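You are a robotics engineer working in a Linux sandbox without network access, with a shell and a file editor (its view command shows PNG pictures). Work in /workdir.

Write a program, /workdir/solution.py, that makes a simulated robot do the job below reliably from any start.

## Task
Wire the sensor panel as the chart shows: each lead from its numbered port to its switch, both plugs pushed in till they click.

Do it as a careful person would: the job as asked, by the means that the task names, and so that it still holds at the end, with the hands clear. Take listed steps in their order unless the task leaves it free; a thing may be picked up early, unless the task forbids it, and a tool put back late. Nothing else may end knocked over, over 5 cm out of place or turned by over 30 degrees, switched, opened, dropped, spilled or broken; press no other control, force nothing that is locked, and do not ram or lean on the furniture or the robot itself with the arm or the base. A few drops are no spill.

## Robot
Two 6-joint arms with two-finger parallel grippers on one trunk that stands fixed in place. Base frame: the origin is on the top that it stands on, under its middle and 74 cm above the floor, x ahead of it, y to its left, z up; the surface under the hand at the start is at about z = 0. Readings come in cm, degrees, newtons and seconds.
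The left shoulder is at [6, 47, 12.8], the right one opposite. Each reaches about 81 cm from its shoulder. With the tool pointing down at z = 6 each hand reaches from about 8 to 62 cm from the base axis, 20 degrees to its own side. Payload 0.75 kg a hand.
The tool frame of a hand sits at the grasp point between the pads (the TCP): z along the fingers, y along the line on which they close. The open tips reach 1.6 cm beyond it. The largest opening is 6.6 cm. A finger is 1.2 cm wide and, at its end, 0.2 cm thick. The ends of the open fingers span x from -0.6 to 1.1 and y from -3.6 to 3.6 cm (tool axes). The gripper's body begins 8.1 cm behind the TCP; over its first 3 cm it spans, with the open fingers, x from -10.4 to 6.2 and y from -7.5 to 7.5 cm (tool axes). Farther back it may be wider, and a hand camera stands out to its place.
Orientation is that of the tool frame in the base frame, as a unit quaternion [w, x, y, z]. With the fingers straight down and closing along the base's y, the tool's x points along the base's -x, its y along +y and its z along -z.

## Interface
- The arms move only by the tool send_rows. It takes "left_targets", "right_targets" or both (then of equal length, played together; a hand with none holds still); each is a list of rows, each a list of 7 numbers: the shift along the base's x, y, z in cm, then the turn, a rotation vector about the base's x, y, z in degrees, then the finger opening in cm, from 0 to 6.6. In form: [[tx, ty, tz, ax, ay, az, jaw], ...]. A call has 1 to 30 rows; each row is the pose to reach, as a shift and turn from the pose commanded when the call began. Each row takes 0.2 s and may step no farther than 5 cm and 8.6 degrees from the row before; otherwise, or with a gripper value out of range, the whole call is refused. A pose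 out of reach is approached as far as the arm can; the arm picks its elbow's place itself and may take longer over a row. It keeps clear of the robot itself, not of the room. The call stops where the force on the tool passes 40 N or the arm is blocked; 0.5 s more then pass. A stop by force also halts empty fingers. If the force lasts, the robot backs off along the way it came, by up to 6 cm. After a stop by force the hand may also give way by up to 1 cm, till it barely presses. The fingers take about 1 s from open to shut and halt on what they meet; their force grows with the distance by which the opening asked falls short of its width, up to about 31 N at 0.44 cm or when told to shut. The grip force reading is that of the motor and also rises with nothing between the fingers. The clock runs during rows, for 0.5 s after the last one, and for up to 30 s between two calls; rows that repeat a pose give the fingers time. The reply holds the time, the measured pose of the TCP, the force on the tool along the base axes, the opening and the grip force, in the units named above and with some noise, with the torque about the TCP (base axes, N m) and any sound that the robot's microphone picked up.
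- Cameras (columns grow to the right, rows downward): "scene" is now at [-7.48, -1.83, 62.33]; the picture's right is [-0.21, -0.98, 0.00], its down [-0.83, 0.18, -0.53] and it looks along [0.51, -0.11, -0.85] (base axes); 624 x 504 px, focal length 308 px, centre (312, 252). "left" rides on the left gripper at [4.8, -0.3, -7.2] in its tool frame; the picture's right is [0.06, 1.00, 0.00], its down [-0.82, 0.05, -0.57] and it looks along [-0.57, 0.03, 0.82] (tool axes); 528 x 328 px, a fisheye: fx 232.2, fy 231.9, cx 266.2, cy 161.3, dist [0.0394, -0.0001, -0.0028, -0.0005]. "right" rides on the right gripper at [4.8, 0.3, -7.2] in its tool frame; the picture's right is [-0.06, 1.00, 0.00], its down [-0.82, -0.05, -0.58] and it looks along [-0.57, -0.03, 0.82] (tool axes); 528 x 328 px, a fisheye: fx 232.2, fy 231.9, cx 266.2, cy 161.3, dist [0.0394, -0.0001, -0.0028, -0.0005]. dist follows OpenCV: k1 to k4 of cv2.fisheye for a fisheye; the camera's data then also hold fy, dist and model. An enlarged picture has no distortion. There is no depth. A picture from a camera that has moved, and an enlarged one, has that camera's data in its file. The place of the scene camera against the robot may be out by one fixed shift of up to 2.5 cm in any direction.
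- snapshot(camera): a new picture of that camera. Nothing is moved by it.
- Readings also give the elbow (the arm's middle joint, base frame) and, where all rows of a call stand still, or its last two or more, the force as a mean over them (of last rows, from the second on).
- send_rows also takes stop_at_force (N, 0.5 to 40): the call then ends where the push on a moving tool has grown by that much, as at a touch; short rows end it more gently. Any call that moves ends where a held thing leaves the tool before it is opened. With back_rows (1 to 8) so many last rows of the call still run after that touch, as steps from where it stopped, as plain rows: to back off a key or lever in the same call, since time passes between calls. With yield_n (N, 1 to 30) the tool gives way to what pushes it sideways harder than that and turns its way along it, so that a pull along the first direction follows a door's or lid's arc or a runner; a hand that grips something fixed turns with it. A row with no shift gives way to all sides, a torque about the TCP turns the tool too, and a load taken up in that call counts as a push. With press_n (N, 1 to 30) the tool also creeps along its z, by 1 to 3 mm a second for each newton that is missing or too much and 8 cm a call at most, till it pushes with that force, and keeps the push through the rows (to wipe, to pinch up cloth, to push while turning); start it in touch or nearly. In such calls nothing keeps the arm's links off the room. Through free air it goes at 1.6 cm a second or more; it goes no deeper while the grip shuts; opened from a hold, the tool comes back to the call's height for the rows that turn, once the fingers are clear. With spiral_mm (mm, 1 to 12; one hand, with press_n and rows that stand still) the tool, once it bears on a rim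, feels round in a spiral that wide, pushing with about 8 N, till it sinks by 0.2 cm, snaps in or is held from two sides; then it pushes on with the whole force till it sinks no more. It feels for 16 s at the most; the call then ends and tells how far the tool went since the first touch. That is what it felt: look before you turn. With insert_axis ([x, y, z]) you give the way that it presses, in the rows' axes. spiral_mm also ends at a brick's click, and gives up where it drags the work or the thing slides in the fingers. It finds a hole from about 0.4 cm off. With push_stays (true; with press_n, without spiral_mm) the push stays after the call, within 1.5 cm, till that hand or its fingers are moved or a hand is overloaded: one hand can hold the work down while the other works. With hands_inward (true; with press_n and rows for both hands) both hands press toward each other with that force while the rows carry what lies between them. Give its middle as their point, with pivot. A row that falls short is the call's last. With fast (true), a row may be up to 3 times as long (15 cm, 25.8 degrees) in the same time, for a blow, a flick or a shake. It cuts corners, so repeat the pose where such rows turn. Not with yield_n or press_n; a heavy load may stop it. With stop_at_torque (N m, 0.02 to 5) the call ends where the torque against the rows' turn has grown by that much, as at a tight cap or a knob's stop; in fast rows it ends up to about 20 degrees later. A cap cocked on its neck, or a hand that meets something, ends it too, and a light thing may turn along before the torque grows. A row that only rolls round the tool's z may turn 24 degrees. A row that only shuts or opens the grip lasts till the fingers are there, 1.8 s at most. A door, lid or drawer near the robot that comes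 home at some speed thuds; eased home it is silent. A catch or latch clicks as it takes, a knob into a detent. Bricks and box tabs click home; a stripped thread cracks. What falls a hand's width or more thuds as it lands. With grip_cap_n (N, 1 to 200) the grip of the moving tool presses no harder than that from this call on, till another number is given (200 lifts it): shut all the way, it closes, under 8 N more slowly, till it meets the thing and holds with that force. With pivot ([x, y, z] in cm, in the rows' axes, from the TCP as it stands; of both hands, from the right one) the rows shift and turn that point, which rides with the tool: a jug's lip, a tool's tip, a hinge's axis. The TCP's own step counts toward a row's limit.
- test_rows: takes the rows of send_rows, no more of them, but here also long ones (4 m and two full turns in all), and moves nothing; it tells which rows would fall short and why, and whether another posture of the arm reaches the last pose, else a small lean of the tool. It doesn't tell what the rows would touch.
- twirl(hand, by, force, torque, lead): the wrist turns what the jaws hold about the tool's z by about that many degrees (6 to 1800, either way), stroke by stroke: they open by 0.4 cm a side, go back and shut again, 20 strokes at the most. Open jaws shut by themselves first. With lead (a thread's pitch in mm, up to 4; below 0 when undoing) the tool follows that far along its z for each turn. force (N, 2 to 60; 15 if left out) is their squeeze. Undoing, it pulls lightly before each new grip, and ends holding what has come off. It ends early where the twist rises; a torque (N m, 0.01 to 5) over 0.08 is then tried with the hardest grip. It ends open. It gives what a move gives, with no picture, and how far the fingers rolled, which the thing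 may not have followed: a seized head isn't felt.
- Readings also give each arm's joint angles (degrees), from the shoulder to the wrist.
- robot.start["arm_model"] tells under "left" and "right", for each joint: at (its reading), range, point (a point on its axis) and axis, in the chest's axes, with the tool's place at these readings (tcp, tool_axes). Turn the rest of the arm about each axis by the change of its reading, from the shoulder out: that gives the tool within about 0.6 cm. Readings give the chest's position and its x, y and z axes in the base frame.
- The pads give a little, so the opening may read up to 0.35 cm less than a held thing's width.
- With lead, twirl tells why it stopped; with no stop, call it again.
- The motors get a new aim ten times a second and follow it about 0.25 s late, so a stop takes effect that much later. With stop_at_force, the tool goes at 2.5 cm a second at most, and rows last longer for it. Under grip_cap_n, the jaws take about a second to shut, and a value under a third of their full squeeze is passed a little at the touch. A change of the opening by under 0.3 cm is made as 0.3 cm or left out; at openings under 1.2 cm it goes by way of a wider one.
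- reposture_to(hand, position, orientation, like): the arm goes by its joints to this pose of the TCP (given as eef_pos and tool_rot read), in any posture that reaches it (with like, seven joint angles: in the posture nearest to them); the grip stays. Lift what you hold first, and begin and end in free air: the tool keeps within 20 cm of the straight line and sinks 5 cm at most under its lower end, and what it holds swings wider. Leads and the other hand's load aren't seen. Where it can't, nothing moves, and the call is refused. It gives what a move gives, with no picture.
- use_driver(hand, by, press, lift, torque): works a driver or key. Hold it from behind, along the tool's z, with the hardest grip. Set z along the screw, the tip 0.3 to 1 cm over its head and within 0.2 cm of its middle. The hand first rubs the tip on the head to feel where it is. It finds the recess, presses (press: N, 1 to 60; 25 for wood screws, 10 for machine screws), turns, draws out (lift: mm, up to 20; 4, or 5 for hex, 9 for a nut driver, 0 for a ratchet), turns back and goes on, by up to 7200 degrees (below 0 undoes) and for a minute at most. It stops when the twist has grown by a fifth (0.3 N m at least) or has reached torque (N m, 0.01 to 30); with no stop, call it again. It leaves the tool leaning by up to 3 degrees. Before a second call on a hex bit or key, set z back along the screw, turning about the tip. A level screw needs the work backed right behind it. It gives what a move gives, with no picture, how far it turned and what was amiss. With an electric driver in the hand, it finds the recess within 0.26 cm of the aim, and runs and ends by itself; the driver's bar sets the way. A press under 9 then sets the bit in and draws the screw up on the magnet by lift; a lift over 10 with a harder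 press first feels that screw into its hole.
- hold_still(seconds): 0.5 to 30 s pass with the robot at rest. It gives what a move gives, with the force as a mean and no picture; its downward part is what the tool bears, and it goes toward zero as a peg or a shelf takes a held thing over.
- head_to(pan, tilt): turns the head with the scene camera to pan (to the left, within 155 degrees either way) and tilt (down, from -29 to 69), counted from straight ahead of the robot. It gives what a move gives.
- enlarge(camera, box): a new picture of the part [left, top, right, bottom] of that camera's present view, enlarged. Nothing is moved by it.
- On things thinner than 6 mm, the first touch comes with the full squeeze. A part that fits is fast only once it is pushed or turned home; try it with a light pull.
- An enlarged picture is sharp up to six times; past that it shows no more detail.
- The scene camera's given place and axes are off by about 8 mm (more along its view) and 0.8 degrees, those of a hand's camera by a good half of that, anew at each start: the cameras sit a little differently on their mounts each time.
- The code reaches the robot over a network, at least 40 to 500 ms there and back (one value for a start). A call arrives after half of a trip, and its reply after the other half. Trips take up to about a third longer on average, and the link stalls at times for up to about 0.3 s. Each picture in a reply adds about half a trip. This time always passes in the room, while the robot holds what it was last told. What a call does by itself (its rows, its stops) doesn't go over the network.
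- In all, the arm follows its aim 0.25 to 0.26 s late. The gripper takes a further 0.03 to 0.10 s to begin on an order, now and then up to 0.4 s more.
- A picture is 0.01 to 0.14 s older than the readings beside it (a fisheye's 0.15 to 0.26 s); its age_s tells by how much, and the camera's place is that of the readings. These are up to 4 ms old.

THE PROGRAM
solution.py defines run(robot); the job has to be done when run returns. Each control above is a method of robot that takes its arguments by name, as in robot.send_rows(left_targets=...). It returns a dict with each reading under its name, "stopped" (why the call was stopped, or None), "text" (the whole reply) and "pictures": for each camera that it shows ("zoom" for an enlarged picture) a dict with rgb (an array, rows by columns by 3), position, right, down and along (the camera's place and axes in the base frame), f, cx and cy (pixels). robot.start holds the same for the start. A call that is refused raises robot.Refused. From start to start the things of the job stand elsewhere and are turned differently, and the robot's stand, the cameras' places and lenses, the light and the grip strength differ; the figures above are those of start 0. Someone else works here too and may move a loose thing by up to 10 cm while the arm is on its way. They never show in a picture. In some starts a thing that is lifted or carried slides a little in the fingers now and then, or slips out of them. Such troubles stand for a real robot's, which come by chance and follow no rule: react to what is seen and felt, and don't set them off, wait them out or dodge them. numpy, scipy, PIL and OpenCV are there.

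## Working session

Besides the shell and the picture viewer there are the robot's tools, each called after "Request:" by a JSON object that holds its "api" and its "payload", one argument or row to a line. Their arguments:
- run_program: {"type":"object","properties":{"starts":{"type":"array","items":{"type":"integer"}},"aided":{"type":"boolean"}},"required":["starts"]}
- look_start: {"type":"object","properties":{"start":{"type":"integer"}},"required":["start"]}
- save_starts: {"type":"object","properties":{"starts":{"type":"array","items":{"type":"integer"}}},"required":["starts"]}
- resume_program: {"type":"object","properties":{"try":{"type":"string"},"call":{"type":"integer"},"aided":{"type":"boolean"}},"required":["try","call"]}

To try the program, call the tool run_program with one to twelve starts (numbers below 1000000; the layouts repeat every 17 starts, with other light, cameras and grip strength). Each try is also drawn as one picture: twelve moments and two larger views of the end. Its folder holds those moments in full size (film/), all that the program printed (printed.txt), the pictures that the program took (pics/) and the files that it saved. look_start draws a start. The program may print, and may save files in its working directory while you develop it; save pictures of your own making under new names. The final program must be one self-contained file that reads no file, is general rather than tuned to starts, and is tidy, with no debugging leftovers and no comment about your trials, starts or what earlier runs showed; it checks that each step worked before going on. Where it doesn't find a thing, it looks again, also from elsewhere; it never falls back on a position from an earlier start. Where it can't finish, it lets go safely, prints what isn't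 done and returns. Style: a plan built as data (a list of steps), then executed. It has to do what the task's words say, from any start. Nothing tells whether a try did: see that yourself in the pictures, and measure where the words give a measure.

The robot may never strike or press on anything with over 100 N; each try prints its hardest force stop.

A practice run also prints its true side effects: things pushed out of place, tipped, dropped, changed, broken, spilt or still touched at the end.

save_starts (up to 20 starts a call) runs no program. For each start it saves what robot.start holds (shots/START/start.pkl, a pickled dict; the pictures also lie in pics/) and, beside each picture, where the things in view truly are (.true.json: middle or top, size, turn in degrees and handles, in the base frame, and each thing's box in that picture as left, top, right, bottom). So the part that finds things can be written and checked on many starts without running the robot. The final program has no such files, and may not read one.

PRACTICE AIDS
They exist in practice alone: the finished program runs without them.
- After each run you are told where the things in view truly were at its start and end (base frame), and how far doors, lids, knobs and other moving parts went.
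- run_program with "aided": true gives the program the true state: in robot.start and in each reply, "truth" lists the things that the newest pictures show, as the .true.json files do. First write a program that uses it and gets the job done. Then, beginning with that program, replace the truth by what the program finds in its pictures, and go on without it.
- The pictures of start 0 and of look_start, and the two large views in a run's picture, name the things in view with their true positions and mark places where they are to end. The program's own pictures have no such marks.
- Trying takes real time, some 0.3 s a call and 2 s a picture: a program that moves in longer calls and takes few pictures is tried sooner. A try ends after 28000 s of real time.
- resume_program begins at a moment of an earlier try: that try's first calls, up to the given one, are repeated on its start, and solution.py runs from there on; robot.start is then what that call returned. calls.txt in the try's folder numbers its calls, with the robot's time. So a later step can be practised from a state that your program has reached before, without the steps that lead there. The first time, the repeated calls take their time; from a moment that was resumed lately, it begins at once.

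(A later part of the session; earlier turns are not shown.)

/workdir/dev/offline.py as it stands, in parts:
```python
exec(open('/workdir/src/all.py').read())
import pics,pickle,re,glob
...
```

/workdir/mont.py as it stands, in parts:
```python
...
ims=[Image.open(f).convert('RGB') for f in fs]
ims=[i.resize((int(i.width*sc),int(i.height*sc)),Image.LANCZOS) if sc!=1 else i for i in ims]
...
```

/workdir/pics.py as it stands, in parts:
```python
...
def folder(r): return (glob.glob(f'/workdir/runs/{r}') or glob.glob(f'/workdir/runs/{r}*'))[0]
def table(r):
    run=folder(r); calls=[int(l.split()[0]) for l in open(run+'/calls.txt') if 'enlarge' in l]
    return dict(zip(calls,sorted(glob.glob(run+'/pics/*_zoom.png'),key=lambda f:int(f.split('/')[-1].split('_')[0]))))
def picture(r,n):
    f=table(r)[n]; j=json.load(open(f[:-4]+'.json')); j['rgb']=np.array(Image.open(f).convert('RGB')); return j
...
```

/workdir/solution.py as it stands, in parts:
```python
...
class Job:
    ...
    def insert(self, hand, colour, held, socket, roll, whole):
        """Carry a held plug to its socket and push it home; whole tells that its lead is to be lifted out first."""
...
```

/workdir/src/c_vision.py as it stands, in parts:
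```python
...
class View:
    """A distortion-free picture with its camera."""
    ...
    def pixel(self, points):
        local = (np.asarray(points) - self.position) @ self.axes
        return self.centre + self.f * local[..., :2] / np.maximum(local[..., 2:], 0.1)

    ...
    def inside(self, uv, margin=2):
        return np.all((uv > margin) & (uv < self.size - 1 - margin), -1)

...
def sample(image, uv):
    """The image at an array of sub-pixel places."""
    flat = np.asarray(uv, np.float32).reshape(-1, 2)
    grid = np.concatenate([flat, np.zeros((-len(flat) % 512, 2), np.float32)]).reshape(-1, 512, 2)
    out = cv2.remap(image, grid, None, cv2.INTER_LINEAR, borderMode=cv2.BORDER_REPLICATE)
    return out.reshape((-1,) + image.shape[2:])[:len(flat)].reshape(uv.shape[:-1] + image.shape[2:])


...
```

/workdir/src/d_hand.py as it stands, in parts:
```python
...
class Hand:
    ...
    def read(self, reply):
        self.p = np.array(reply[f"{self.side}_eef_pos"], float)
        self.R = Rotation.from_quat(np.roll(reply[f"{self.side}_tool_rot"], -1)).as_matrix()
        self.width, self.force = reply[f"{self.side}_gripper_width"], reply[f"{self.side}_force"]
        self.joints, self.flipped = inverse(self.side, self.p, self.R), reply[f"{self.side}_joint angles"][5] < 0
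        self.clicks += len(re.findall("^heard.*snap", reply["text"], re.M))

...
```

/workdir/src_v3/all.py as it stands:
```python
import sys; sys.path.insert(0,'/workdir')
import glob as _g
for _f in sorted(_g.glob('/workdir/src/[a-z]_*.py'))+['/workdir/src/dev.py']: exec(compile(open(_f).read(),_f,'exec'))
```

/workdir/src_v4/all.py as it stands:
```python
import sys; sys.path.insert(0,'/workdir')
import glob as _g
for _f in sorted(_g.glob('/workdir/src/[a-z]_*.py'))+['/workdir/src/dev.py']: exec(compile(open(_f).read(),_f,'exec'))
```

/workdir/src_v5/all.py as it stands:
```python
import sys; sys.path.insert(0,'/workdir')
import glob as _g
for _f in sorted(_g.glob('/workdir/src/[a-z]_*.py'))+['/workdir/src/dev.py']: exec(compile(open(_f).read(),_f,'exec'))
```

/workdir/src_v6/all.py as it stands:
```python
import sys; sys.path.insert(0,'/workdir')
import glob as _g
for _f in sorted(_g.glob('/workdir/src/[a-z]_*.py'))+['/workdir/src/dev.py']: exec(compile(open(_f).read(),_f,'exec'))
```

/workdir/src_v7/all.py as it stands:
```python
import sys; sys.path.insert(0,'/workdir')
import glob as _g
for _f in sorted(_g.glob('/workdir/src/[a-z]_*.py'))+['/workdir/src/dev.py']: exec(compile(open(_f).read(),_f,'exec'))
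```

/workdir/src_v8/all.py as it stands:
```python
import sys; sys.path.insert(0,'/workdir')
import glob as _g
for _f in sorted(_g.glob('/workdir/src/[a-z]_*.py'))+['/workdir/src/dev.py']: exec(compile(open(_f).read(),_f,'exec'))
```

View /workdir/v/a.png

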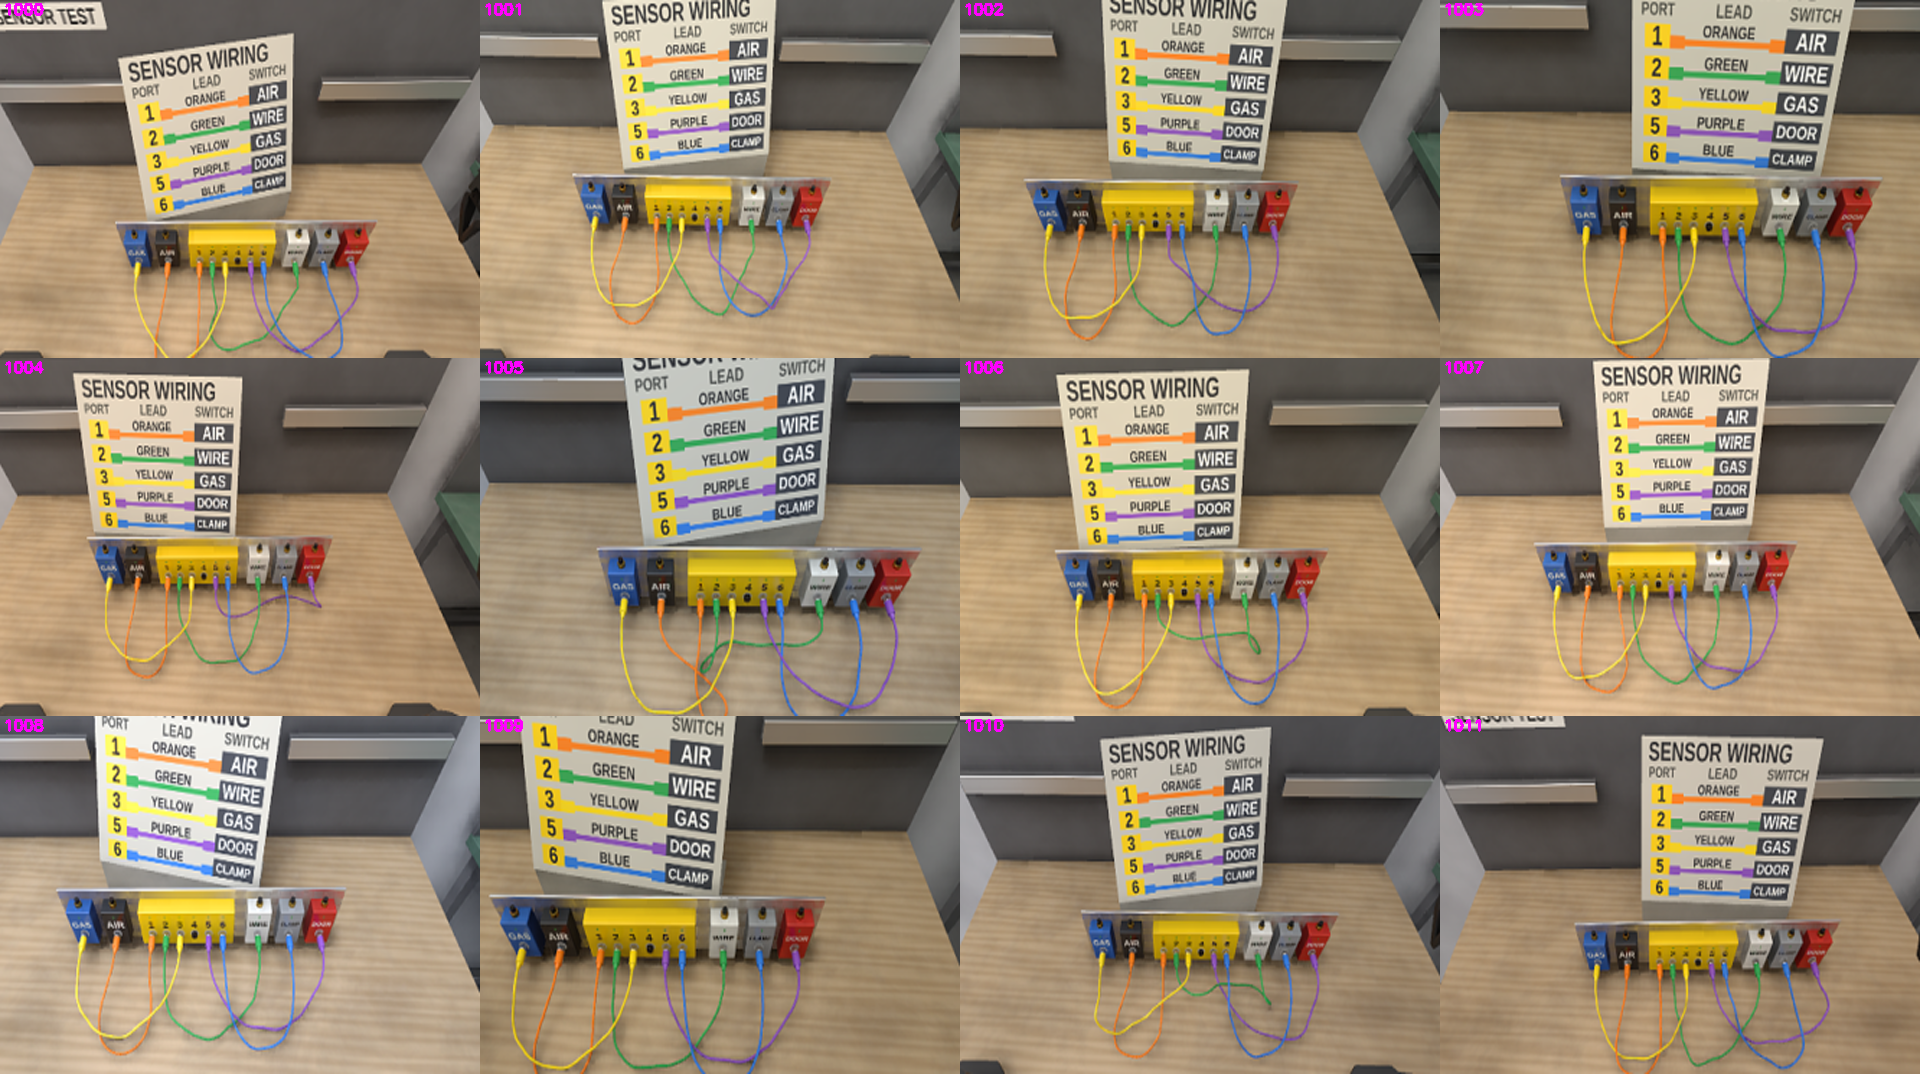

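Request:
{"api": "run_program", "payload": {
  "starts": [1012,1013,1014,1015,1016,1017,1018,1019,1020,1021,1022,1023]
}}

```text
start 1012: the program ran to its end; ended at 690 s after 707 calls; force stops 0; side effects: sensor yellow lead a on the floor; sensor yellow lead b on the floor; picture: runs/049_start1012/film.png
truly, at the start (base frame, cm): orange lead middle [17.3, 8.9, 0.3]; orange plug middle [14.9, 33.3, 0.7], turned 9.0 degrees; orange plug middle [19.6, -15.4, 0.7], turned -178.0 degrees; green lead middle [24.8, 6.5, 0.4]; green plug middle [21.0, 30.7, 0.7], turned -172.0 degrees; green plug middle [27.9, -17.8, 0.7], turned 11.0 degrees; yellow lead middle [10.5, 5.7, 0.3]; yellow plug middle [10.5, 30.2, 0.7], turned 3.0 degrees; yellow plug middle [10.4, -18.8, 0.7], turned 176.0 degrees; purple lead middle [25.5, -3.8, 0.3]; purple plug middle [20.5, 19.7, 0.7], turned 3.0 degrees; purple plug middle [31.5, -27.1, 0.7], turned -179.0 degrees; blue lead middle [17.6, -12.6, 0.3]; blue plug middle [14.2, 11.6, 0.7], turned -175.0 degrees; blue plug middle [21.2, -36.9, 0.7], turned 12.0 degrees; wiring chart middle [53.2, -0.9, 17.3], turned -94.0 degrees
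truly, at the end (base frame, cm): orange lead middle [20.2, 14.4, 2.5]; orange plug middle [32.8, 17.0, 5.0], turned -95.0 degrees; orange plug middle [32.8, 8.5, 5.0], turned -90.0 degrees; green lead middle [20.8, -5.4, 2.6]; green plug middle [32.8, 5.1, 5.0], turned 90.0 degrees; green plug middle [32.8, -17.0, 5.0], turned -89.0 degrees; yellow lead middle [3.7, -3.1, -73.4]; yellow plug middle [-9.6, 16.6, -73.3], turned 49.0 degrees; yellow plug middle [9.7, -26.5, -73.2], turned -174.0 degrees; purple lead middle [21.6, -18.4, 2.3]; purple plug middle [32.8, -32.0, 5.0], turned -87.0 degrees; purple plug middle [32.8, -5.1, 4.9], turned 96.0 degrees; blue lead middle [20.2, -16.0, 2.7]; blue plug middle [32.8, -24.5, 5.0], turned 85.0 degrees; blue plug middle [32.8, -8.5, 5.0], turned 91.0 degrees
plug_in: another lead lies across the orange plug
plug_in: no yellow plug is in view
plug_in: no yellow plug is in view
plug_in: no yellow plug is in view
plug_in: no yellow plug is in view
plug_in: no yellow plug is in view
plug_in: no yellow plug is in view
plug_in: no yellow plug is in view
plug_in: no yellow plug is in view
plug_in: no yellow plug is in view
plug_in: no yellow plug is in view
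plug_in: no yellow plug is in view
plug_in: no yellow plug is in view
plug_in: no yellow plug is in view
plug_in: no yellow plug is in view
plug_in: no yellow plug is in view
plug_in: no yellow plug is in view
plug_in: no yellow plug is in view
plug_in: no yellow plug is in view
plug_in: no yellow plug is in view
plug_in: no yellow plug is in view
plug_in: no yellow plug is in view
plug_in: no yellow plug is in view
plug_in: no yellow plug is in view
plug_in: no yellow plug is in view
plug_in: no yellow plug is in view
plug_in: no yellow plug is in view
plug_in: no yellow plug is in view
plug_in: no yellow plug is in view
plug_in: no yellow plug is in view
plug_in: no yellow plug is in view
plug_in: no yellow plug is in view
plug_in: no yellow plug is in view
plug_in: no yellow plug is in view
plug_in: no yellow plug is in view
plug_in: no yellow plug is in view
plug_in: no yellow plug is in view
plug_in: no yellow plug is in view
plug_in: no yellow plug is in view
plug_in: no yellow plug is in view
plug_in: no yellow plug is in view
plug_in: no yellow plug is in view
plug_in: no yellow plug is in view
plug_in: no yellow plug is in view
plug_in: no yellow plug is in view
plug_in: no yellow plug is in view
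plug_in: no yellow plug is in view
plug_in: no yellow plug is in view
plug_in: no yellow plug is in view
Not done: the yellow lead isn't in socket 1 from the left.
Not done: the yellow lead isn't in socket 5 from the left.

start 1013: the program ran to its end; ended at 824 s after 578 calls; force stops 0; side effects: none; picture: runs/049_start1013/film.png
truly, at the start (base frame, cm): orange lead middle [27.8, 6.6, 0.3]; orange plug middle [27.8, 31.1, 0.7], turned 3.0 degrees; orange plug middle [27.5, -17.9, 0.7], turned 176.0 degrees; green lead middle [41.1, -1.9, 0.3]; green plug middle [43.6, 22.5, 0.7], turned 171.0 degrees; green plug middle [38.7, -26.3, 0.7], turned -2.0 degrees; yellow lead middle [18.5, 3.4, 0.3]; yellow plug middle [17.1, 27.8, 0.7], turned 7.0 degrees; yellow plug middle [19.7, -21.1, 0.7], turned 180.0 degrees; purple lead middle [31.5, -1.1, 0.3]; purple plug middle [32.6, 23.3, 0.7], turned 1.0 degrees; purple plug middle [30.1, -25.6, 0.7], turned 174.0 degrees; blue lead middle [23.0, -10.6, 0.3]; blue plug middle [24.4, 13.9, 0.7], turned 174.0 degrees; blue plug middle [21.9, -35.1, 0.7], turned 1.0 degrees; wiring chart middle [62.6, -8.0, 17.3], turned -92.0 degrees
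truly, at the end (base frame, cm): orange lead middle [30.1, 13.4, 2.4]; orange plug middle [42.8, 17.0, 5.0], turned -83.0 degrees; orange plug middle [42.8, 8.5, 5.0], turned -91.0 degrees; green lead middle [30.9, -5.5, 2.2]; green plug middle [42.8, 5.1, 5.0], turned -81.0 degrees; green plug middle [42.8, -17.0, 4.9], turned -100.0 degrees; yellow lead middle [30.8, 13.9, 2.8]; yellow plug middle [42.7, 25.0, 5.0], turned 82.0 degrees; yellow plug middle [42.8, 1.7, 5.0], turned -96.0 degrees; purple lead middle [31.6, -18.4, 2.3]; purple plug middle [42.8, -5.1, 5.0], turned -87.0 degrees; purple plug middle [42.8, -32.0, 4.9], turned -107.0 degrees; blue lead middle [30.1, -16.7, 2.7]; blue plug middle [42.8, -8.6, 5.0], turned -89.0 degrees; blue plug middle [42.8, -24.5, 5.0], turned -108.0 degrees
plug_in: another lead lies across the orange plug
All leads are plugged in as the chart shows.

start 1014: the program ran to its end; ended at 892 s after 591 calls; force stops 0; side effects: none; picture: runs/049_start1014/film.png
truly, at the start (base frame, cm): orange lead middle [30.3, 7.3, 0.6]; orange plug middle [30.9, 31.6, 0.7], turned 176.0 degrees; orange plug middle [36.0, -16.0, 0.7], turned 26.0 degrees; green lead middle [37.1, -10.1, 0.4]; green plug middle [37.4, 14.4, 0.7], turned 176.0 degrees; green plug middle [36.5, -34.6, 0.8], turned -10.0 degrees; yellow lead middle [22.3, 1.1, 0.3]; yellow plug middle [25.6, 25.3, 0.7], turned -5.0 degrees; yellow plug middle [18.7, -23.2, 0.7], turned 168.0 degrees; purple lead middle [35.5, -19.7, 0.3]; purple plug middle [32.2, 4.5, 0.7], turned 12.0 degrees; purple plug middle [39.3, -43.9, 0.7], turned -175.0 degrees; blue lead middle [26.3, -16.3, 0.3]; blue plug middle [24.0, 8.1, 0.7], turned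 -177.0 degrees; blue plug middle [29.3, -40.6, 0.7], turned 10.0 degrees; wiring chart middle [65.9, -9.8, 17.3], turned -86.0 degrees
truly, at the end (base frame, cm): orange lead middle [33.6, 2.8, 3.4]; orange plug middle [42.8, 12.0, 5.0], turned -94.0 degrees; orange plug middle [42.8, 3.5, 5.0], turned 90.0 degrees; green lead middle [30.9, -10.8, 2.2]; green plug middle [42.8, -22.0, 5.0], turned 86.0 degrees; green plug middle [42.8, 0.1, 5.0], turned 90.0 degrees; yellow lead middle [31.0, 9.3, 2.6]; yellow plug middle [42.8, 20.0, 5.0], turned 60.0 degrees; yellow plug middle [42.8, -3.2, 5.1], turned -82.0 degrees; purple lead middle [31.4, -23.5, 2.7]; purple plug middle [42.7, -10.2, 4.9], turned -87.0 degrees; purple plug middle [42.8, -37.0, 5.0], turned 95.0 degrees; blue lead middle [30.1, -21.7, 2.8]; blue plug middle [42.8, -13.5, 5.0], turned -90.0 degrees; blue plug middle [42.8, -29.5, 5.0], turned -91.0 degrees
All leads are plugged in as the chart shows.

start 1015: the program ran to its end; ended at 1176 s after 909 calls; force stops 0; side effects: none; picture: runs/049_start1015/film.png
truly, at the start (base frame, cm): orange lead middle [40.1, 12.2, 0.4]; orange plug middle [39.5, 36.4, 0.7], turned -5.0 degrees; orange plug middle [42.0, -12.1, 0.7], turned 175.0 degrees; green lead middle [39.6, 3.5, 0.3]; green plug middle [42.9, 27.6, 0.7], turned 167.0 degrees; green plug middle [38.2, -20.9, 0.7], turned -3.0 degrees; yellow lead middle [18.3, -4.6, 0.3]; yellow plug middle [19.4, 19.8, 0.7], turned 1.0 degrees; yellow plug middle [17.1, -29.1, 0.7], turned 174.0 degrees; purple lead middle [31.6, 10.9, 0.3]; purple plug middle [30.5, 35.4, 0.7], turned 6.0 degrees; purple plug middle [32.6, -13.6, 0.7], turned 179.0 degrees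; blue lead middle [27.3, -12.5, 0.3]; blue plug middle [25.4, 12.0, 0.7], turned -179.0 degrees; blue plug middle [29.5, -36.9, 0.7], turned 8.0 degrees; wiring chart middle [66.3, -9.1, 17.3], turned -98.0 degrees
truly, at the end (base frame, cm): orange lead middle [30.0, 13.6, 2.4]; orange plug middle [42.8, 17.0, 5.0], turned -79.0 degrees; orange plug middle [42.8, 8.5, 5.0], turned -91.0 degrees; green lead middle [31.3, -7.3, 2.2]; green plug middle [42.8, 5.1, 5.0], turned -88.0 degrees; green plug middle [42.7, -17.0, 5.0], turned 95.0 degrees; yellow lead middle [37.9, 12.1, 5.7]; yellow plug middle [42.8, 25.0, 5.1], turned 90.0 degrees; yellow plug middle [42.8, 1.7, 4.9], turned 111.0 degrees; purple lead middle [35.5, -13.4, 4.0]; purple plug middle [42.8, -5.1, 5.0], turned -88.0 degrees; purple plug middle [42.7, -31.8, 5.0], turned -95.0 degrees; blue lead middle [33.7, -10.8, 3.4]; blue plug middle [42.8, -8.4, 5.0], turned 88.0 degrees; blue plug middle [42.7, -24.5, 5.0], turned 90.0 degrees
plug_in: another lead lies across the purple plug
plug_in: another lead lies across the blue plug
plug_in: the yellow plug isn't where it was
plug_in: the yellow plug has moved
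plug_in: another lead lies across the yellow plug
plug_in: the fingers didn't close on the yellow plug alone
plug_in: the yellow plug didn't click in
All leads are plugged in as the chart shows.

start 1016: the program ran to its end; ended at 1925 s after 1278 calls; force stops 1, the hardest at 40 N; side effects: none; picture: runs/049_start1016/film.png
truly, at the start (base frame, cm): orange lead middle [40.4, 13.8, 0.3]; orange plug middle [39.9, 38.3, 0.7], turned 5.0 degrees; orange plug middle [40.0, -10.7, 0.7], turned 176.0 degrees; green lead middle [39.3, 3.9, 0.4]; green plug middle [37.9, 28.1, 0.7], turned -2.0 degrees; green plug middle [42.8, -20.3, 0.7], turned -177.0 degrees; yellow lead middle [21.8, 9.6, 0.3]; yellow plug middle [22.8, 34.0, 0.7], turned 1.0 degrees; yellow plug middle [20.7, -14.9, 0.7], turned 174.0 degrees; purple lead middle [31.4, -6.0, 0.3]; purple plug middle [31.4, 18.5, 0.7], turned 3.0 degrees; purple plug middle [31.2, -30.5, 0.7], turned 176.0 degrees; blue lead middle [26.0, -4.5, 0.3]; blue plug middle [26.3, 20.0, 0.7], turned 176.0 degrees; blue plug middle [26.0, -29.0, 0.7], turned 3.0 degrees; wiring chart middle [67.9, 0.3, 17.3], turned -86.0 degrees
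truly, at the end (base frame, cm): orange lead middle [30.1, 13.9, 2.6]; orange plug middle [42.8, 17.0, 5.0], turned -107.0 degrees; orange plug middle [42.8, 8.5, 5.0], turned -90.0 degrees; green lead middle [34.4, -7.6, 2.9]; green plug middle [42.8, 5.0, 5.0], turned 90.0 degrees; green plug middle [42.8, -17.0, 5.0], turned -90.0 degrees; yellow lead middle [30.9, 13.9, 3.0]; yellow plug middle [42.8, 25.0, 5.0], turned 74.0 degrees; yellow plug middle [42.8, 1.7, 5.0], turned -88.0 degrees; purple lead middle [31.9, -18.4, 2.0]; purple plug middle [42.8, -5.1, 5.0], turned -87.0 degrees; purple plug middle [42.8, -32.0, 5.0], turned -117.0 degrees; blue lead middle [32.0, -16.3, 3.2]; blue plug middle [42.8, -24.5, 5.0], turned -87.0 degrees; blue plug middle [42.8, -8.5, 5.0], turned -89.0 degrees
plug_in: the fingers missed the green cord
plug_in: the green plug isn't where it was
plug_in: stopped in row 7 (left hand): the arm was blocked; the commanded pose is now the measured one
let_go: the left arm fell short
let_go: the left arm fell short
let_go: the left arm fell short
let_go: the left arm fell short
plug_in: the left arm fell short
let_go: the left arm fell short
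let_go: the left arm fell short
let_go: the left arm fell short
let_go: the left arm fell short
The green plug has come out of its socket.
plug_in: the blue plug has moved
plug_in: another lead lies across the blue plug
plug_in: another lead lies across the blue plug
plug_in: the blue plug didn't click in
plug_in: the blue plug has moved
plug_in: the blue plug has moved
plug_in: the blue plug has moved
The green plug isn't home in its socket.
plug_in: the blue plug isn't where it was
plug_in: the fingers didn't close on the blue plug alone
plug_in: the fingers didn't close on the blue plug alone
plug_in: the fingers missed the blue cord
plug_in: another lead came up with the blue plug
plug_in: the blue plug has slipped out
The blue plug has come out of its socket.
All leads are plugged in as the chart shows.

start 1017: the program ran to its end; ended at 861 s after 647 calls; force stops 0; side effects: none; picture: runs/049_start1017/film.png
truly, at the start (base frame, cm): orange lead middle [19.8, 1.4, 0.3]; orange plug middle [19.6, 25.8, 0.7], turned 4.0 degrees; orange plug middle [19.8, -23.1, 0.7], turned 177.0 degrees; green lead middle [29.7, -13.4, 0.4]; green plug middle [27.8, 10.9, 0.7], turned 180.0 degrees; green plug middle [31.9, -37.7, 0.7], turned 6.0 degrees; yellow lead middle [8.6, -10.0, 0.3]; yellow plug middle [6.0, 14.3, 0.7], turned 9.0 degrees; yellow plug middle [11.0, -34.4, 0.7], turned -178.0 degrees; purple lead middle [29.7, 1.6, 0.3]; purple plug middle [29.9, 26.0, 0.7], turned 2.0 degrees; purple plug middle [28.9, -22.9, 0.7], turned 175.0 degrees; blue lead middle [15.8, -7.0, 0.3]; blue plug middle [15.1, 17.5, 0.7], turned 179.0 degrees; blue plug middle [16.8, -31.5, 0.7], turned 5.0 degrees; wiring chart middle [55.9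, -0.5, 17.3], turned -78.0 degrees
truly, at the end (base frame, cm): orange lead middle [20.2, 8.8, 2.3]; orange plug middle [32.8, 12.0, 5.0], turned -89.0 degrees; orange plug middle [32.8, 3.5, 5.0], turned -89.0 degrees; green lead middle [20.9, -10.5, 2.4]; green plug middle [32.8, -22.0, 5.0], turned 89.0 degrees; green plug middle [32.8, 0.1, 5.0], turned 90.0 degrees; yellow lead middle [20.9, 9.0, 2.9]; yellow plug middle [32.8, 20.0, 5.0], turned -87.0 degrees; yellow plug middle [32.8, -3.3, 5.0], turned -89.0 degrees; purple lead middle [21.8, -24.2, 2.7]; purple plug middle [32.8, -10.1, 5.0], turned -89.0 degrees; purple plug middle [32.8, -37.0, 4.9], turned 96.0 degrees; blue lead middle [20.6, -20.0, 2.5]; blue plug middle [32.8, -29.5, 4.9], turned -88.0 degrees; blue plug middle [32.8, -13.5, 5.0], turned -87.0 degrees
plug_in: the fingers didn't close on the orange plug alone
plug_in: another lead lies across the blue plug
All leads are plugged in as the chart shows.

start 1018: the program ran to its end; ended at 940 s after 637 calls; force stops 0; side effects: none; picture: runs/049_start1018/film.png
truly, at the start (base frame, cm): orange lead middle [35.2, 10.2, 0.5]; orange plug middle [38.1, 34.1, 0.7], turned -17.0 degrees; orange plug middle [37.5, -14.1, 0.7], turned -169.0 degrees; green lead middle [43.7, 11.2, 0.3]; green plug middle [45.9, 35.6, 0.7], turned 172.0 degrees; green plug middle [41.7, -13.2, 0.7], turned -1.0 degrees; yellow lead middle [18.7, -3.0, 0.3]; yellow plug middle [20.6, 21.4, 0.7], turned -1.0 degrees; yellow plug middle [16.6, -27.4, 0.7], turned 172.0 degrees; purple lead middle [38.9, -12.2, 0.3]; purple plug middle [41.0, 12.2, 0.7], turned -2.0 degrees; purple plug middle [36.7, -36.6, 0.7], turned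 172.0 degrees; blue lead middle [35.5, -4.1, 0.3]; blue plug middle [41.3, 19.5, 0.7], turned 156.0 degrees; blue plug middle [31.7, -28.2, 0.7], turned -7.0 degrees; wiring chart middle [67.0, -1.1, 17.3], turned -82.0 degrees
truly, at the end (base frame, cm): orange lead middle [30.2, 14.4, 2.4]; orange plug middle [42.8, 17.0, 5.0], turned -90.0 degrees; orange plug middle [42.8, 8.5, 5.0], turned -90.0 degrees; green lead middle [31.3, -4.6, 2.2]; green plug middle [42.8, 5.1, 5.0], turned 89.0 degrees; green plug middle [42.8, -17.0, 5.0], turned 92.0 degrees; yellow lead middle [31.4, 14.8, 3.3]; yellow plug middle [42.8, 25.0, 5.0], turned 90.0 degrees; yellow plug middle [42.8, 1.7, 5.0], turned 89.0 degrees; purple lead middle [31.8, -18.2, 2.1]; purple plug middle [42.8, -5.1, 5.0], turned 85.0 degrees; purple plug middle [42.8, -32.0, 5.0], turned 96.0 degrees; blue lead middle [34.1, -11.5, 3.9]; blue plug middle [42.8, -8.5, 5.1], turned -91.0 degrees; blue plug middle [42.8, -24.5, 5.0], turned -98.0 degrees
plug_in: the fingers missed the blue cord
plug_in: the blue plug is out of reach
All leads are plugged in as the chart shows.

start 1019: the program ran to its end; ended at 981 s after 534 calls; force stops 0; side effects: none; picture: runs/049_start1019/film.png
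truly, at the start (base frame, cm): orange lead middle [40.4, 14.5, 0.3]; orange plug middle [40.8, 39.0, 0.7], turned 2.0 degrees; orange plug middle [39.8, -10.0, 0.7], turned 175.0 degrees; green lead middle [36.5, 1.3, 0.3]; green plug middle [36.3, 25.8, 0.7], turned 177.0 degrees; green plug middle [37.0, -23.2, 0.7], turned 4.0 degrees; yellow lead middle [18.1, 15.8, 0.3]; yellow plug middle [19.7, 40.2, 0.7], turned -1.0 degrees; yellow plug middle [16.2, -8.6, 0.7], turned 172.0 degrees; purple lead middle [29.8, 6.0, 0.3]; purple plug middle [29.6, 30.5, 0.7], turned 4.0 degrees; purple plug middle [29.8, -18.5, 0.7], turned 177.0 degrees; blue lead middle [25.2, -7.3, 0.3]; blue plug middle [23.1, 17.1, 0.7], turned -178.0 degrees; blue plug middle [27.6, -31.7, 0.7], turned 9.0 degrees; wiring chart middle [66.6, -5.3, 17.3], turned -94.0 degrees
truly, at the end (base frame, cm): orange lead middle [30.0, 18.4, 2.5]; orange plug middle [42.8, 22.0, 4.9], turned 84.0 degrees; orange plug middle [42.8, 13.5, 5.0], turned -95.0 degrees; green lead middle [30.9, -0.4, 2.2]; green plug middle [42.7, 10.2, 4.9], turned 82.0 degrees; green plug middle [42.8, -12.0, 4.9], turned 98.0 degrees; yellow lead middle [37.2, 14.3, 4.9]; yellow plug middle [42.7, 30.0, 5.0], turned -90.0 degrees; yellow plug middle [42.8, 6.7, 5.0], turned -90.0 degrees; purple lead middle [31.9, -13.2, 2.4]; purple plug middle [42.8, -0.1, 5.0], turned 90.0 degrees; purple plug middle [42.8, -27.0, 5.0], turned 91.0 degrees; blue lead middle [30.1, -11.8, 2.9]; blue plug middle [42.8, -3.5, 5.0], turned -90.0 degrees; blue plug middle [42.7, -19.5, 5.0], turned 94.0 degrees
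All leads are plugged in as the chart shows.

start 1020: the program ran to its end; ended at 846 s after 530 calls; force stops 0; side effects: none; picture: runs/049_start1020/film.png
truly, at the start (base frame, cm): orange lead middle [31.7, 1.1, 0.4]; orange plug middle [31.0, 25.5, 0.7], turned 3.0 degrees; orange plug middle [31.8, -23.3, 0.7], turned 173.0 degrees; green lead middle [33.5, -15.9, 0.4]; green plug middle [35.5, 8.3, 0.7], turned 167.0 degrees; green plug middle [33.7, -40.3, 0.7], turned 1.0 degrees; yellow lead middle [11.3, -6.5, 0.3]; yellow plug middle [14.0, 17.8, 0.7], turned -3.0 degrees; yellow plug middle [8.3, -30.9, 0.7], turned 170.0 degrees; purple lead middle [25.6, -20.5, 0.3]; purple plug middle [27.1, 3.9, 0.7], turned 0.0 degrees; purple plug middle [23.8, -45.0, 0.7], turned 173.0 degrees; blue lead middle [19.4, -1.1, 0.3]; blue plug middle [20.3, 23.4, 0.7], turned 175.0 degrees; blue plug middle [18.8, -25.6, 0.7], turned 2.0 degrees; wiring chart middle [57.8, -16.0, 17.3], turned -93.0 degrees
truly, at the end (base frame, cm): orange lead middle [25.0, 3.0, 2.4]; orange plug middle [37.8, 7.0, 5.0], turned -88.0 degrees; orange plug middle [37.8, -1.5, 5.0], turned -90.0 degrees; green lead middle [26.1, -15.2, 2.3]; green plug middle [37.8, -4.9, 5.0], turned 88.0 degrees; green plug middle [37.8, -27.0, 5.0], turned 90.0 degrees; yellow lead middle [25.9, 4.0, 2.8]; yellow plug middle [37.8, 15.0, 5.0], turned -89.0 degrees; yellow plug middle [37.8, -8.3, 5.0], turned -92.0 degrees; purple lead middle [26.5, -28.7, 2.7]; purple plug middle [37.8, -15.1, 5.0], turned -89.0 degrees; purple plug middle [37.8, -42.0, 5.0], turned -60.0 degrees; blue lead middle [25.3, -25.6, 2.6]; blue plug middle [37.8, -18.5, 5.0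], turned -93.0 degrees; blue plug middle [37.8, -34.5, 4.9], turned -98.0 degrees
All leads are plugged in as the chart shows.

start 1021: the program ran to its end; ended at 936 s after 723 calls; force stops 0; side effects: none; picture: runs/049_start1021/film.png
truly, at the start (base frame, cm): orange lead middle [42.1, -2.7, 0.5]; orange plug middle [40.0, 21.7, 0.7], turned -172.0 degrees; orange plug middle [42.9, -27.2, 0.7], turned 8.0 degrees; green lead middle [38.5, 15.8, 0.3]; green plug middle [39.9, 40.2, 0.7], turned 175.0 degrees; green plug middle [38.0, -8.7, 0.7], turned 1.0 degrees; yellow lead middle [16.8, 5.7, 0.3]; yellow plug middle [15.5, 30.2, 0.7], turned 6.0 degrees; yellow plug middle [17.9, -18.8, 0.7], turned 179.0 degrees; purple lead middle [41.4, 7.2, 0.3]; purple plug middle [37.9, 31.4, 0.7], turned 4.0 degrees; purple plug middle [43.6, -17.1, 0.7], turned 179.0 degrees; blue lead middle [30.1, -3.5, 0.3]; blue plug middle [25.3, 20.5, 0.7], turned -172.0 degrees; blue plug middle [35.1, -27.5, 0.7], turned 15.0 degrees; wiring chart middle [63.1, 14.7, 17.3], turned -93.0 degrees
truly, at the end (base frame, cm): orange lead middle [30.4, 19.1, 2.4]; orange plug middle [42.8, 22.0, 5.0], turned -77.0 degrees; orange plug middle [42.8, 13.5, 5.0], turned -90.0 degrees; green lead middle [30.9, -0.4, 2.4]; green plug middle [42.8, 10.1, 5.0], turned 90.0 degrees; green plug middle [42.8, -12.0, 5.0], turned 98.0 degrees; yellow lead middle [31.1, 18.7, 3.0]; yellow plug middle [42.8, 6.7, 5.0], turned -87.0 degrees; yellow plug middle [42.8, 30.0, 5.0], turned -92.0 degrees; purple lead middle [31.8, -12.9, 2.0]; purple plug middle [42.8, -0.1, 5.0], turned 92.0 degrees; purple plug middle [42.8, -27.0, 4.9], turned -94.0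 degrees; blue lead middle [30.4, -11.7, 2.2]; blue plug middle [42.8, -3.5, 5.0], turned -90.0 degrees; blue plug middle [42.8, -19.5, 5.0], turned 93.0 degrees
plug_in: the fingers missed the orange cord
plug_in: the fingers missed the purple cord
plug_in: the fingers missed the purple cord
plug_in: another lead lies across the blue plug
plug_in: another lead lies across the yellow plug
All leads are plugged in as the chart shows.

start 1022: the program ran to its end; ended at 753 s after 492 calls; force stops 0; side effects: none; picture: runs/049_start1022/film.png
truly, at the start (base frame, cm): orange lead middle [26.6, 5.9, 0.5]; orange plug middle [32.0, 29.5, 0.7], turned -5.0 degrees; orange plug middle [14.4, -14.1, 1.1], turned 118.0 degrees; green lead middle [33.6, -15.2, 0.3]; green plug middle [32.7, 9.2, 0.7], turned 179.0 degrees; green plug middle [34.8, -39.7, 0.7], turned 6.0 degrees; yellow lead middle [14.9, -1.7, 0.3]; yellow plug middle [19.0, 22.5, 0.7], turned -6.0 degrees; yellow plug middle [10.6, -25.8, 0.7], turned 166.0 degrees; purple lead middle [23.7, -5.1, 0.4]; purple plug middle [23.9, 19.3, 0.7], turned 3.0 degrees; purple plug middle [24.6, -29.5, 0.7], turned -177.0 degrees; blue lead middle [24.2, -19.2, 0.3]; blue plug middle [19.2, 4.7, 0.7], turned -171.0 degrees; blue plug middle [29.4, -43.2, 0.7], turned 14.0 degrees; wiring chart middle [60.3, -8.0, 17.3], turned -80.0 degrees
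truly, at the end (base frame, cm): orange lead middle [25.1, 3.8, 2.5]; orange plug middle [37.8, 7.0, 5.0], turned 91.0 degrees; orange plug middle [37.8, -1.5, 5.0], turned 91.0 degrees; green lead middle [25.8, -15.7, 2.4]; green plug middle [37.8, -27.0, 5.0], turned 88.0 degrees; green plug middle [37.8, -4.9, 5.0], turned 91.0 degrees; yellow lead middle [25.8, 4.3, 3.0]; yellow plug middle [37.8, 15.0, 4.9], turned 63.0 degrees; yellow plug middle [37.8, -8.3, 5.0], turned -91.0 degrees; purple lead middle [26.6, -29.2, 3.0]; purple plug middle [37.8, -15.1, 5.0], turned 89.0 degrees; purple plug middle [37.8, -42.0, 5.0], turned -89.0 degrees; blue lead middle [25.2, -26.2, 2.4]; blue plug middle [37.8, -18.5, 5.0], turned -90.0 degrees; blue plug middle [37.7, -34.5, 5.0], turned -95.0 degrees
All leads are plugged in as the chart shows.

start 1023: the program ran to its end; ended at 898 s after 597 calls; force stops 0; side effects: none; picture: runs/049_start1023/film.png
truly, at the start (base frame, cm): orange lead middle [29.3, 13.3, 0.5]; orange plug middle [27.5, 37.4, 0.7], turned 175.0 degrees; orange plug middle [37.8, -9.3, 0.7], turned 27.0 degrees; green lead middle [34.6, 5.0, 0.3]; green plug middle [37.7, 29.2, 0.7], turned 7.0 degrees; green plug middle [27.7, -18.5, 0.7], turned 157.0 degrees; yellow lead middle [12.9, 3.9, 0.3]; yellow plug middle [13.8, 28.4, 0.7], turned 1.0 degrees; yellow plug middle [11.8, -20.5, 0.7], turned 174.0 degrees; purple lead middle [27.7, -11.1, 0.7]; purple plug middle [27.4, 11.1, 1.2], turned -23.0 degrees; purple plug middle [37.4, -33.0, 0.7], turned -159.0 degrees; blue lead middle [23.7, 8.6, 0.3]; blue plug middle [20.9, 32.7, 0.7], turned 19.0 degrees; blue plug middle [21.3, -15.6, 0.7], turned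 165.0 degrees; wiring chart middle [57.6, 5.1, 17.3], turned -88.0 degrees
truly, at the end (base frame, cm): orange lead middle [25.1, 12.2, 2.6]; orange plug middle [37.8, 17.0, 5.0], turned 89.0 degrees; orange plug middle [37.8, 8.5, 5.0], turned 90.0 degrees; green lead middle [26.0, -6.0, 2.5]; green plug middle [37.8, 5.1, 5.0], turned 90.0 degrees; green plug middle [37.8, -17.0, 5.0], turned 91.0 degrees; yellow lead middle [25.8, 13.9, 3.3]; yellow plug middle [37.8, 25.0, 5.0], turned -86.0 degrees; yellow plug middle [37.8, 1.7, 5.0], turned -90.0 degrees; purple lead middle [26.7, -18.4, 2.2]; purple plug middle [37.8, -32.0, 5.0], turned -90.0 degrees; purple plug middle [37.8, -5.1, 4.9], turned 178.0 degrees; blue lead middle [25.2, -17.4, 2.8]; blue plug middle [37.8, -8.5, 5.0], turned -90.0 degrees; blue plug middle [37.8, -24.5, 5.0], turned 86.0 degrees
plug_in: another lead lies across the yellow plug
All leads are plugged in as the chart shows.
```

```bash
cd /workdir && cp solution.py final_v1.py && cat > /tmp/ls.py <<'E'
import sys,json,pics,numpy as np
sys.path.insert(0,'/workdir')
r=sys.argv[1]; T=pics.table(r); times={int(l.split()[0]):float(l.split()[1]) for l in open(pics.folder(r)+'/calls.txt')}
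out=[]
for n,f in T.items():
    j=json.load(open(f[:-4]+'.json'))
    if j['position'][2]<40 and int(sys.argv[2])<=n<=int(sys.argv[3]): out.append(f"{n}@{times[n]:.0f}s {np.round(j['position']).astype(int).tolist()}")
print('; '.join(out))
E
PYTHONPATH=/workdir python3 /tmp/ls.py 048_start1000 330 900
```

```text
336@438s [18, 11, 10]; 338@440s [20, 11, 10]; 340@443s [22, 11, 11]; 342@445s [22, 11, 11]; 368@472s [9, 15, 11]; 370@474s [9, 15, 8]; 393@507s [4, 16, 11]; 396@510s [5, 16, 8]; 401@516s [4, 16, 16]; 418@540s [9, 12, 13]; 421@543s [8, 12, 10]; 426@550s [8, 12, 17]; 430@557s [19, 3, 10]; 432@559s [21, 3, 11]; 434@562s [22, 3, 11]; 436@564s [23, 2, 12]; 438@566s [23, 3, 11]; 440@567s [23, 3, 11]; 461@595s [22, -23, 12]; 464@598s [23, -22, 10]; 470@605s [23, -18, 17]; 478@628s [19, -29, 10]; 480@630s [21, -29, 11]; 482@633s [23, -29, 11]; 484@634s [23, -29, 11]; 524@667s [20, -15, 12]; 526@669s [19, -14, 9]; 551@705s [19, -17, 12]; 584@725s [12, -21, 13]; 586@727s [12, -21, 9]; 623@762s [16, -18, 13]; 625@764s [17, -18, 9]; 649@795s [20, -30, 12]; 652@798s [20, -30, 9]; 669@826s [19, -29, 12]; 672@828s [20, -29, 9]; 691@858s [20, -28, 12]; 694@860s [20, -28, 9]; 726@892s [19, -26, 12]; 728@894s [19, -26, 8]; 774@930s [8, -24, 13]; 776@933s [9, -24, 9]; 800@965s [13, -21, 12]; 803@968s [14, -21, 9]; 808@974s [14, -20, 16]; 816@997s [19, -4, 10]; 818@999s [21, -3, 10]; 820@1001s [22, -3, 11]; 822@1003s [22, -3, 11]; 824@1005s [23, -3, 11]; 845@1032s [14, -4, 12]; 848@1035s [15, -5, 8]; 853@1041s [15, -6, 15]; 857@1049s [18, 19, 10]; 859@1051s [20, 19, 10]; 861@1053s [21, 19, 11]; 863@1055s [22, 19, 10]; 865@1057s [22, 19, 11]; 895@1088s [21, -30, 12]; 898@1091s [21, -30, 6]
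```

```bash
cd /workdir && cat > dev/surveys.py <<'E'
# montage of the head camera's survey pictures: surveys.py RUN from to [cols]
import sys,json,cv2,numpy as np
sys.path.insert(0,'/workdir')
exec(open('/workdir/src/all.py').read())
import pics
r=sys.argv[1]; T=pics.table(r); J={n:json.load(open(f[:-4]+'.json')) for n,f in T.items()}
times={int(l.split()[0]):float(l.split()[1]) for l in open(pics.folder(r)+'/calls.txt')}
wide=[n for n,j in J.items() if j['position'][2]>45 and j['f']<900 and int(sys.argv[2])<=n<=int(sys.argv[3])]
pairs=[(a,a+1) for a in wide if a+1 in wide and a-1 not in wide]
X,Y=np.meshgrid(np.arange(50,-16,-0.25),np.arange(52,-52,-0.25),indexing='ij'); P=np.stack([X,Y,0*X+0.5],-1); ims=[]
for a,b in pairs:
    im=np.zeros(P.shape,np.float32)
    for n,half in ((a,Y>=0),(b,Y<0)):
        v=View(pics.picture(r,n)); uv=v.pixel(P); ok=half&v.inside(uv); im[ok]=sample(v.rgb,uv)[ok]
    im=np.ascontiguousarray(im[...,::-1]).astype(np.uint8); cv2.putText(im,f'{a} {times[a]:.0f}s',(3,14),0,0.5,(255,0,255),2); ims.append(im)
c=int(sys.argv[4]) if len(sys.argv)>4 else 4
ims+=[0*ims[0]]*(-len(ims)%c)
cv2.imwrite('/workdir/v/a.png',np.vstack([np.hstack(ims[i:i+c]) for i in range(0,len(ims),c)])); print(pairs)
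E
python3 dev/surveys.py 049_start1012 0 440
```

```text
[(31, 32), (71, 72), (114, 115), (159, 160), (196, 197), (200, 201), (244, 245), (282, 283), (325, 326), (338, 339), (374, 375), (417, 418), (422, 423), (427, 428), (434, 435), (439, 440)]
```

View /workdir/v/a.png

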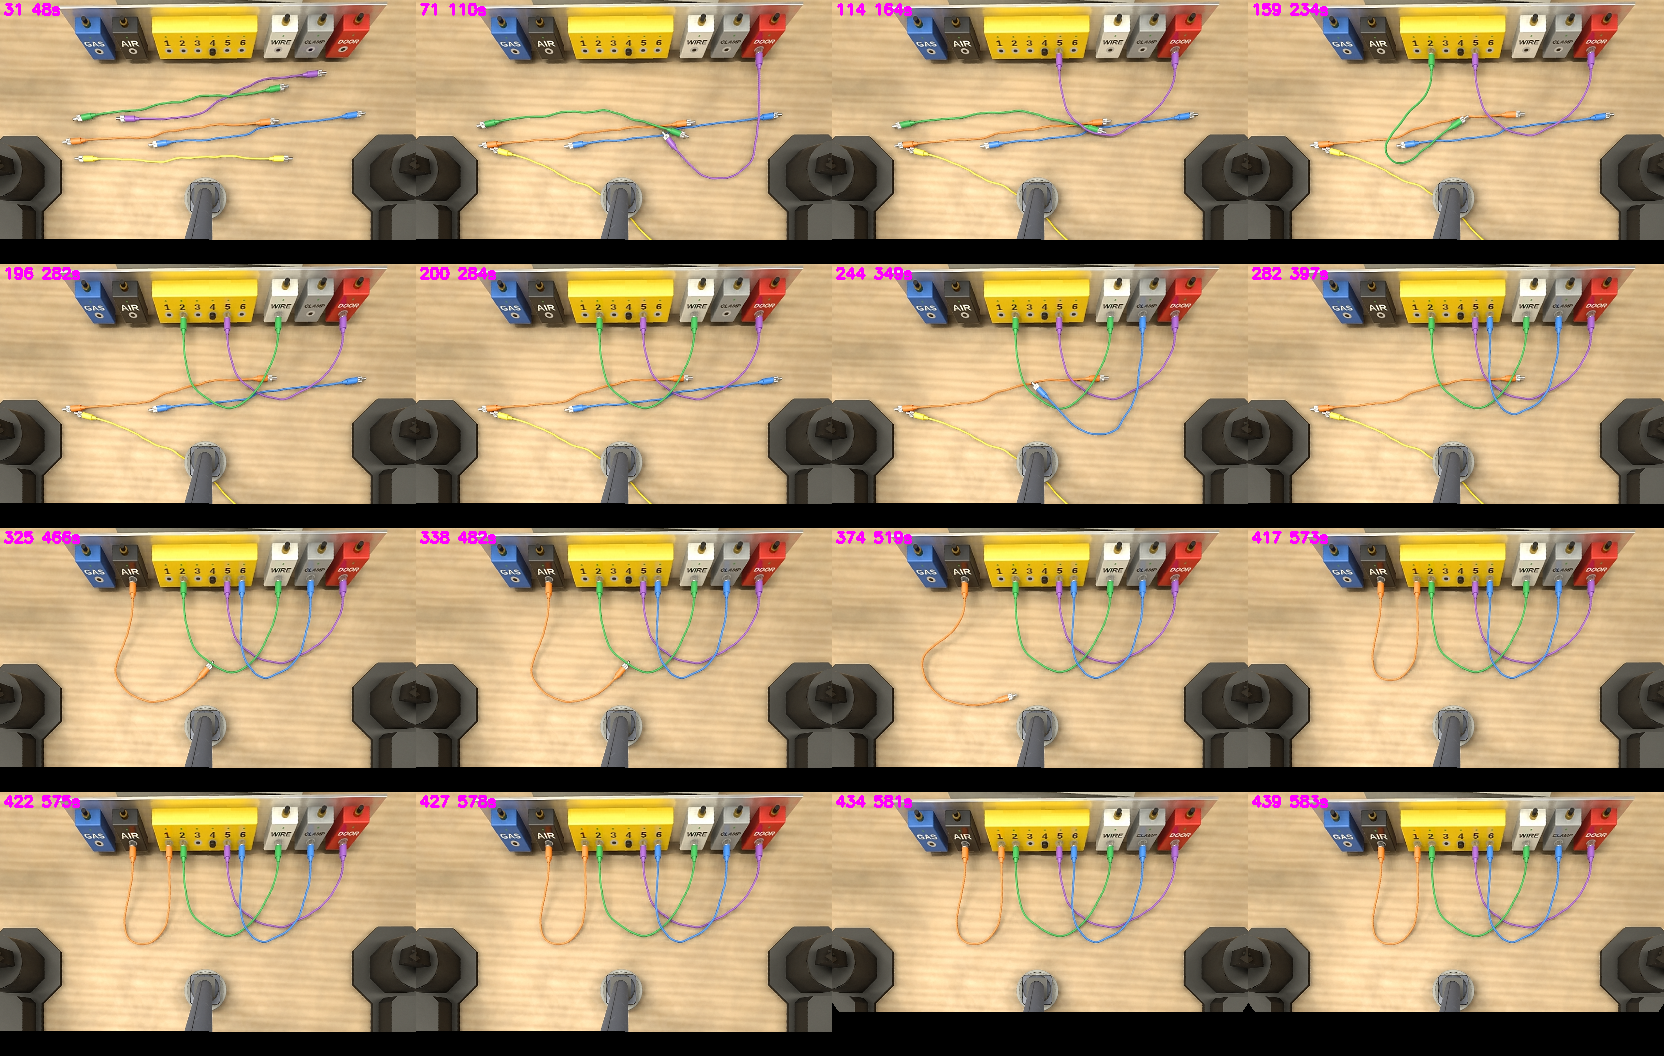

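```bash
cd /workdir && python3 dev/surveys.py 049_start1016 0 520; PYTHONPATH=/workdir python3 /tmp/ls.py 049_start1016 0 420
```

```text
[(31, 32), (77, 78), (119, 120), (150, 151), (163, 164), (225, 226), (329, 330), (372, 373), (418, 419), (461, 462), (509, 510)]
2@3s [15, 24, 19]; 4@6s [18, 32, 19]; 6@9s [17, 35, 19]; 10@18s [15, -24, 19]; 12@21s [18, -32, 19]; 14@24s [18, -34, 19]; 23@36s [25, 6, 14]; 28@49s [25, -3, 13]; 38@66s [32, 20, 12]; 41@69s [34, 20, 9]; 46@76s [32, 20, 16]; 54@100s [29, 5, 10]; 56@103s [31, 5, 10]; 58@105s [32, 5, 10]; 60@108s [32, 5, 10]; 62@110s [33, 5, 10]; 64@113s [33, 5, 10]; 103@152s [20, 2, 12]; 105@155s [21, 3, 8]; 129@191s [12, 13, 11]; 131@194s [11, 13, 7]; 157@239s [10, 23, 11]; 169@264s [12, 24, 10]; 172@268s [13, 25, 6]; 177@276s [13, 24, 14]; 232@343s [22, 5, 13]; 235@347s [23, 6, 9]; 240@354s [23, 7, 18]; 246@376s [30, -19, 9]; 248@379s [32, -18, 10]; 250@382s [34, -18, 11]; 252@385s [34, -17, 11]; 254@388s [34, -17, 11]; 256@390s [34, -17, 11]; 258@393s [34, -18, 11]; 273@414s [32, -17, 12]; 275@417s [32, -17, 10]; 277@420s [34, -17, 10]; 279@423s [34, -17, 10]; 281@426s [34, -17, 11]; 283@428s [33, -17, 11]; 285@431s [34, -17, 11]; 301@454s [31, -17, 11]; 303@457s [31, -18, 11]; 305@460s [34, -18, 11]; 307@463s [35, -18, 11]; 309@465s [34, -18, 11]; 311@468s [34, -18, 11]; 313@471s [35, -17, 11]; 336@507s [39, -14, 12]; 339@510s [39, -13, 12]; 344@518s [39, -13, 18]; 349@532s [29, 3, 8]; 351@535s [32, 3, 9]; 353@538s [33, 4, 10]; 355@540s [34, 4, 10]; 357@543s [33, 4, 10]; 379@577s [36, 31, 12]; 382@580s [39, 31, 9]; 388@590s [35, 31, 17]; 396@614s [29, 17, 10]; 398@617s [31, 16, 10]; 400@620s [32, 17, 10]; 402@623s [33, 17, 11]; 404@625s [33, 17, 11]; 406@628s [33, 17, 11]
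```

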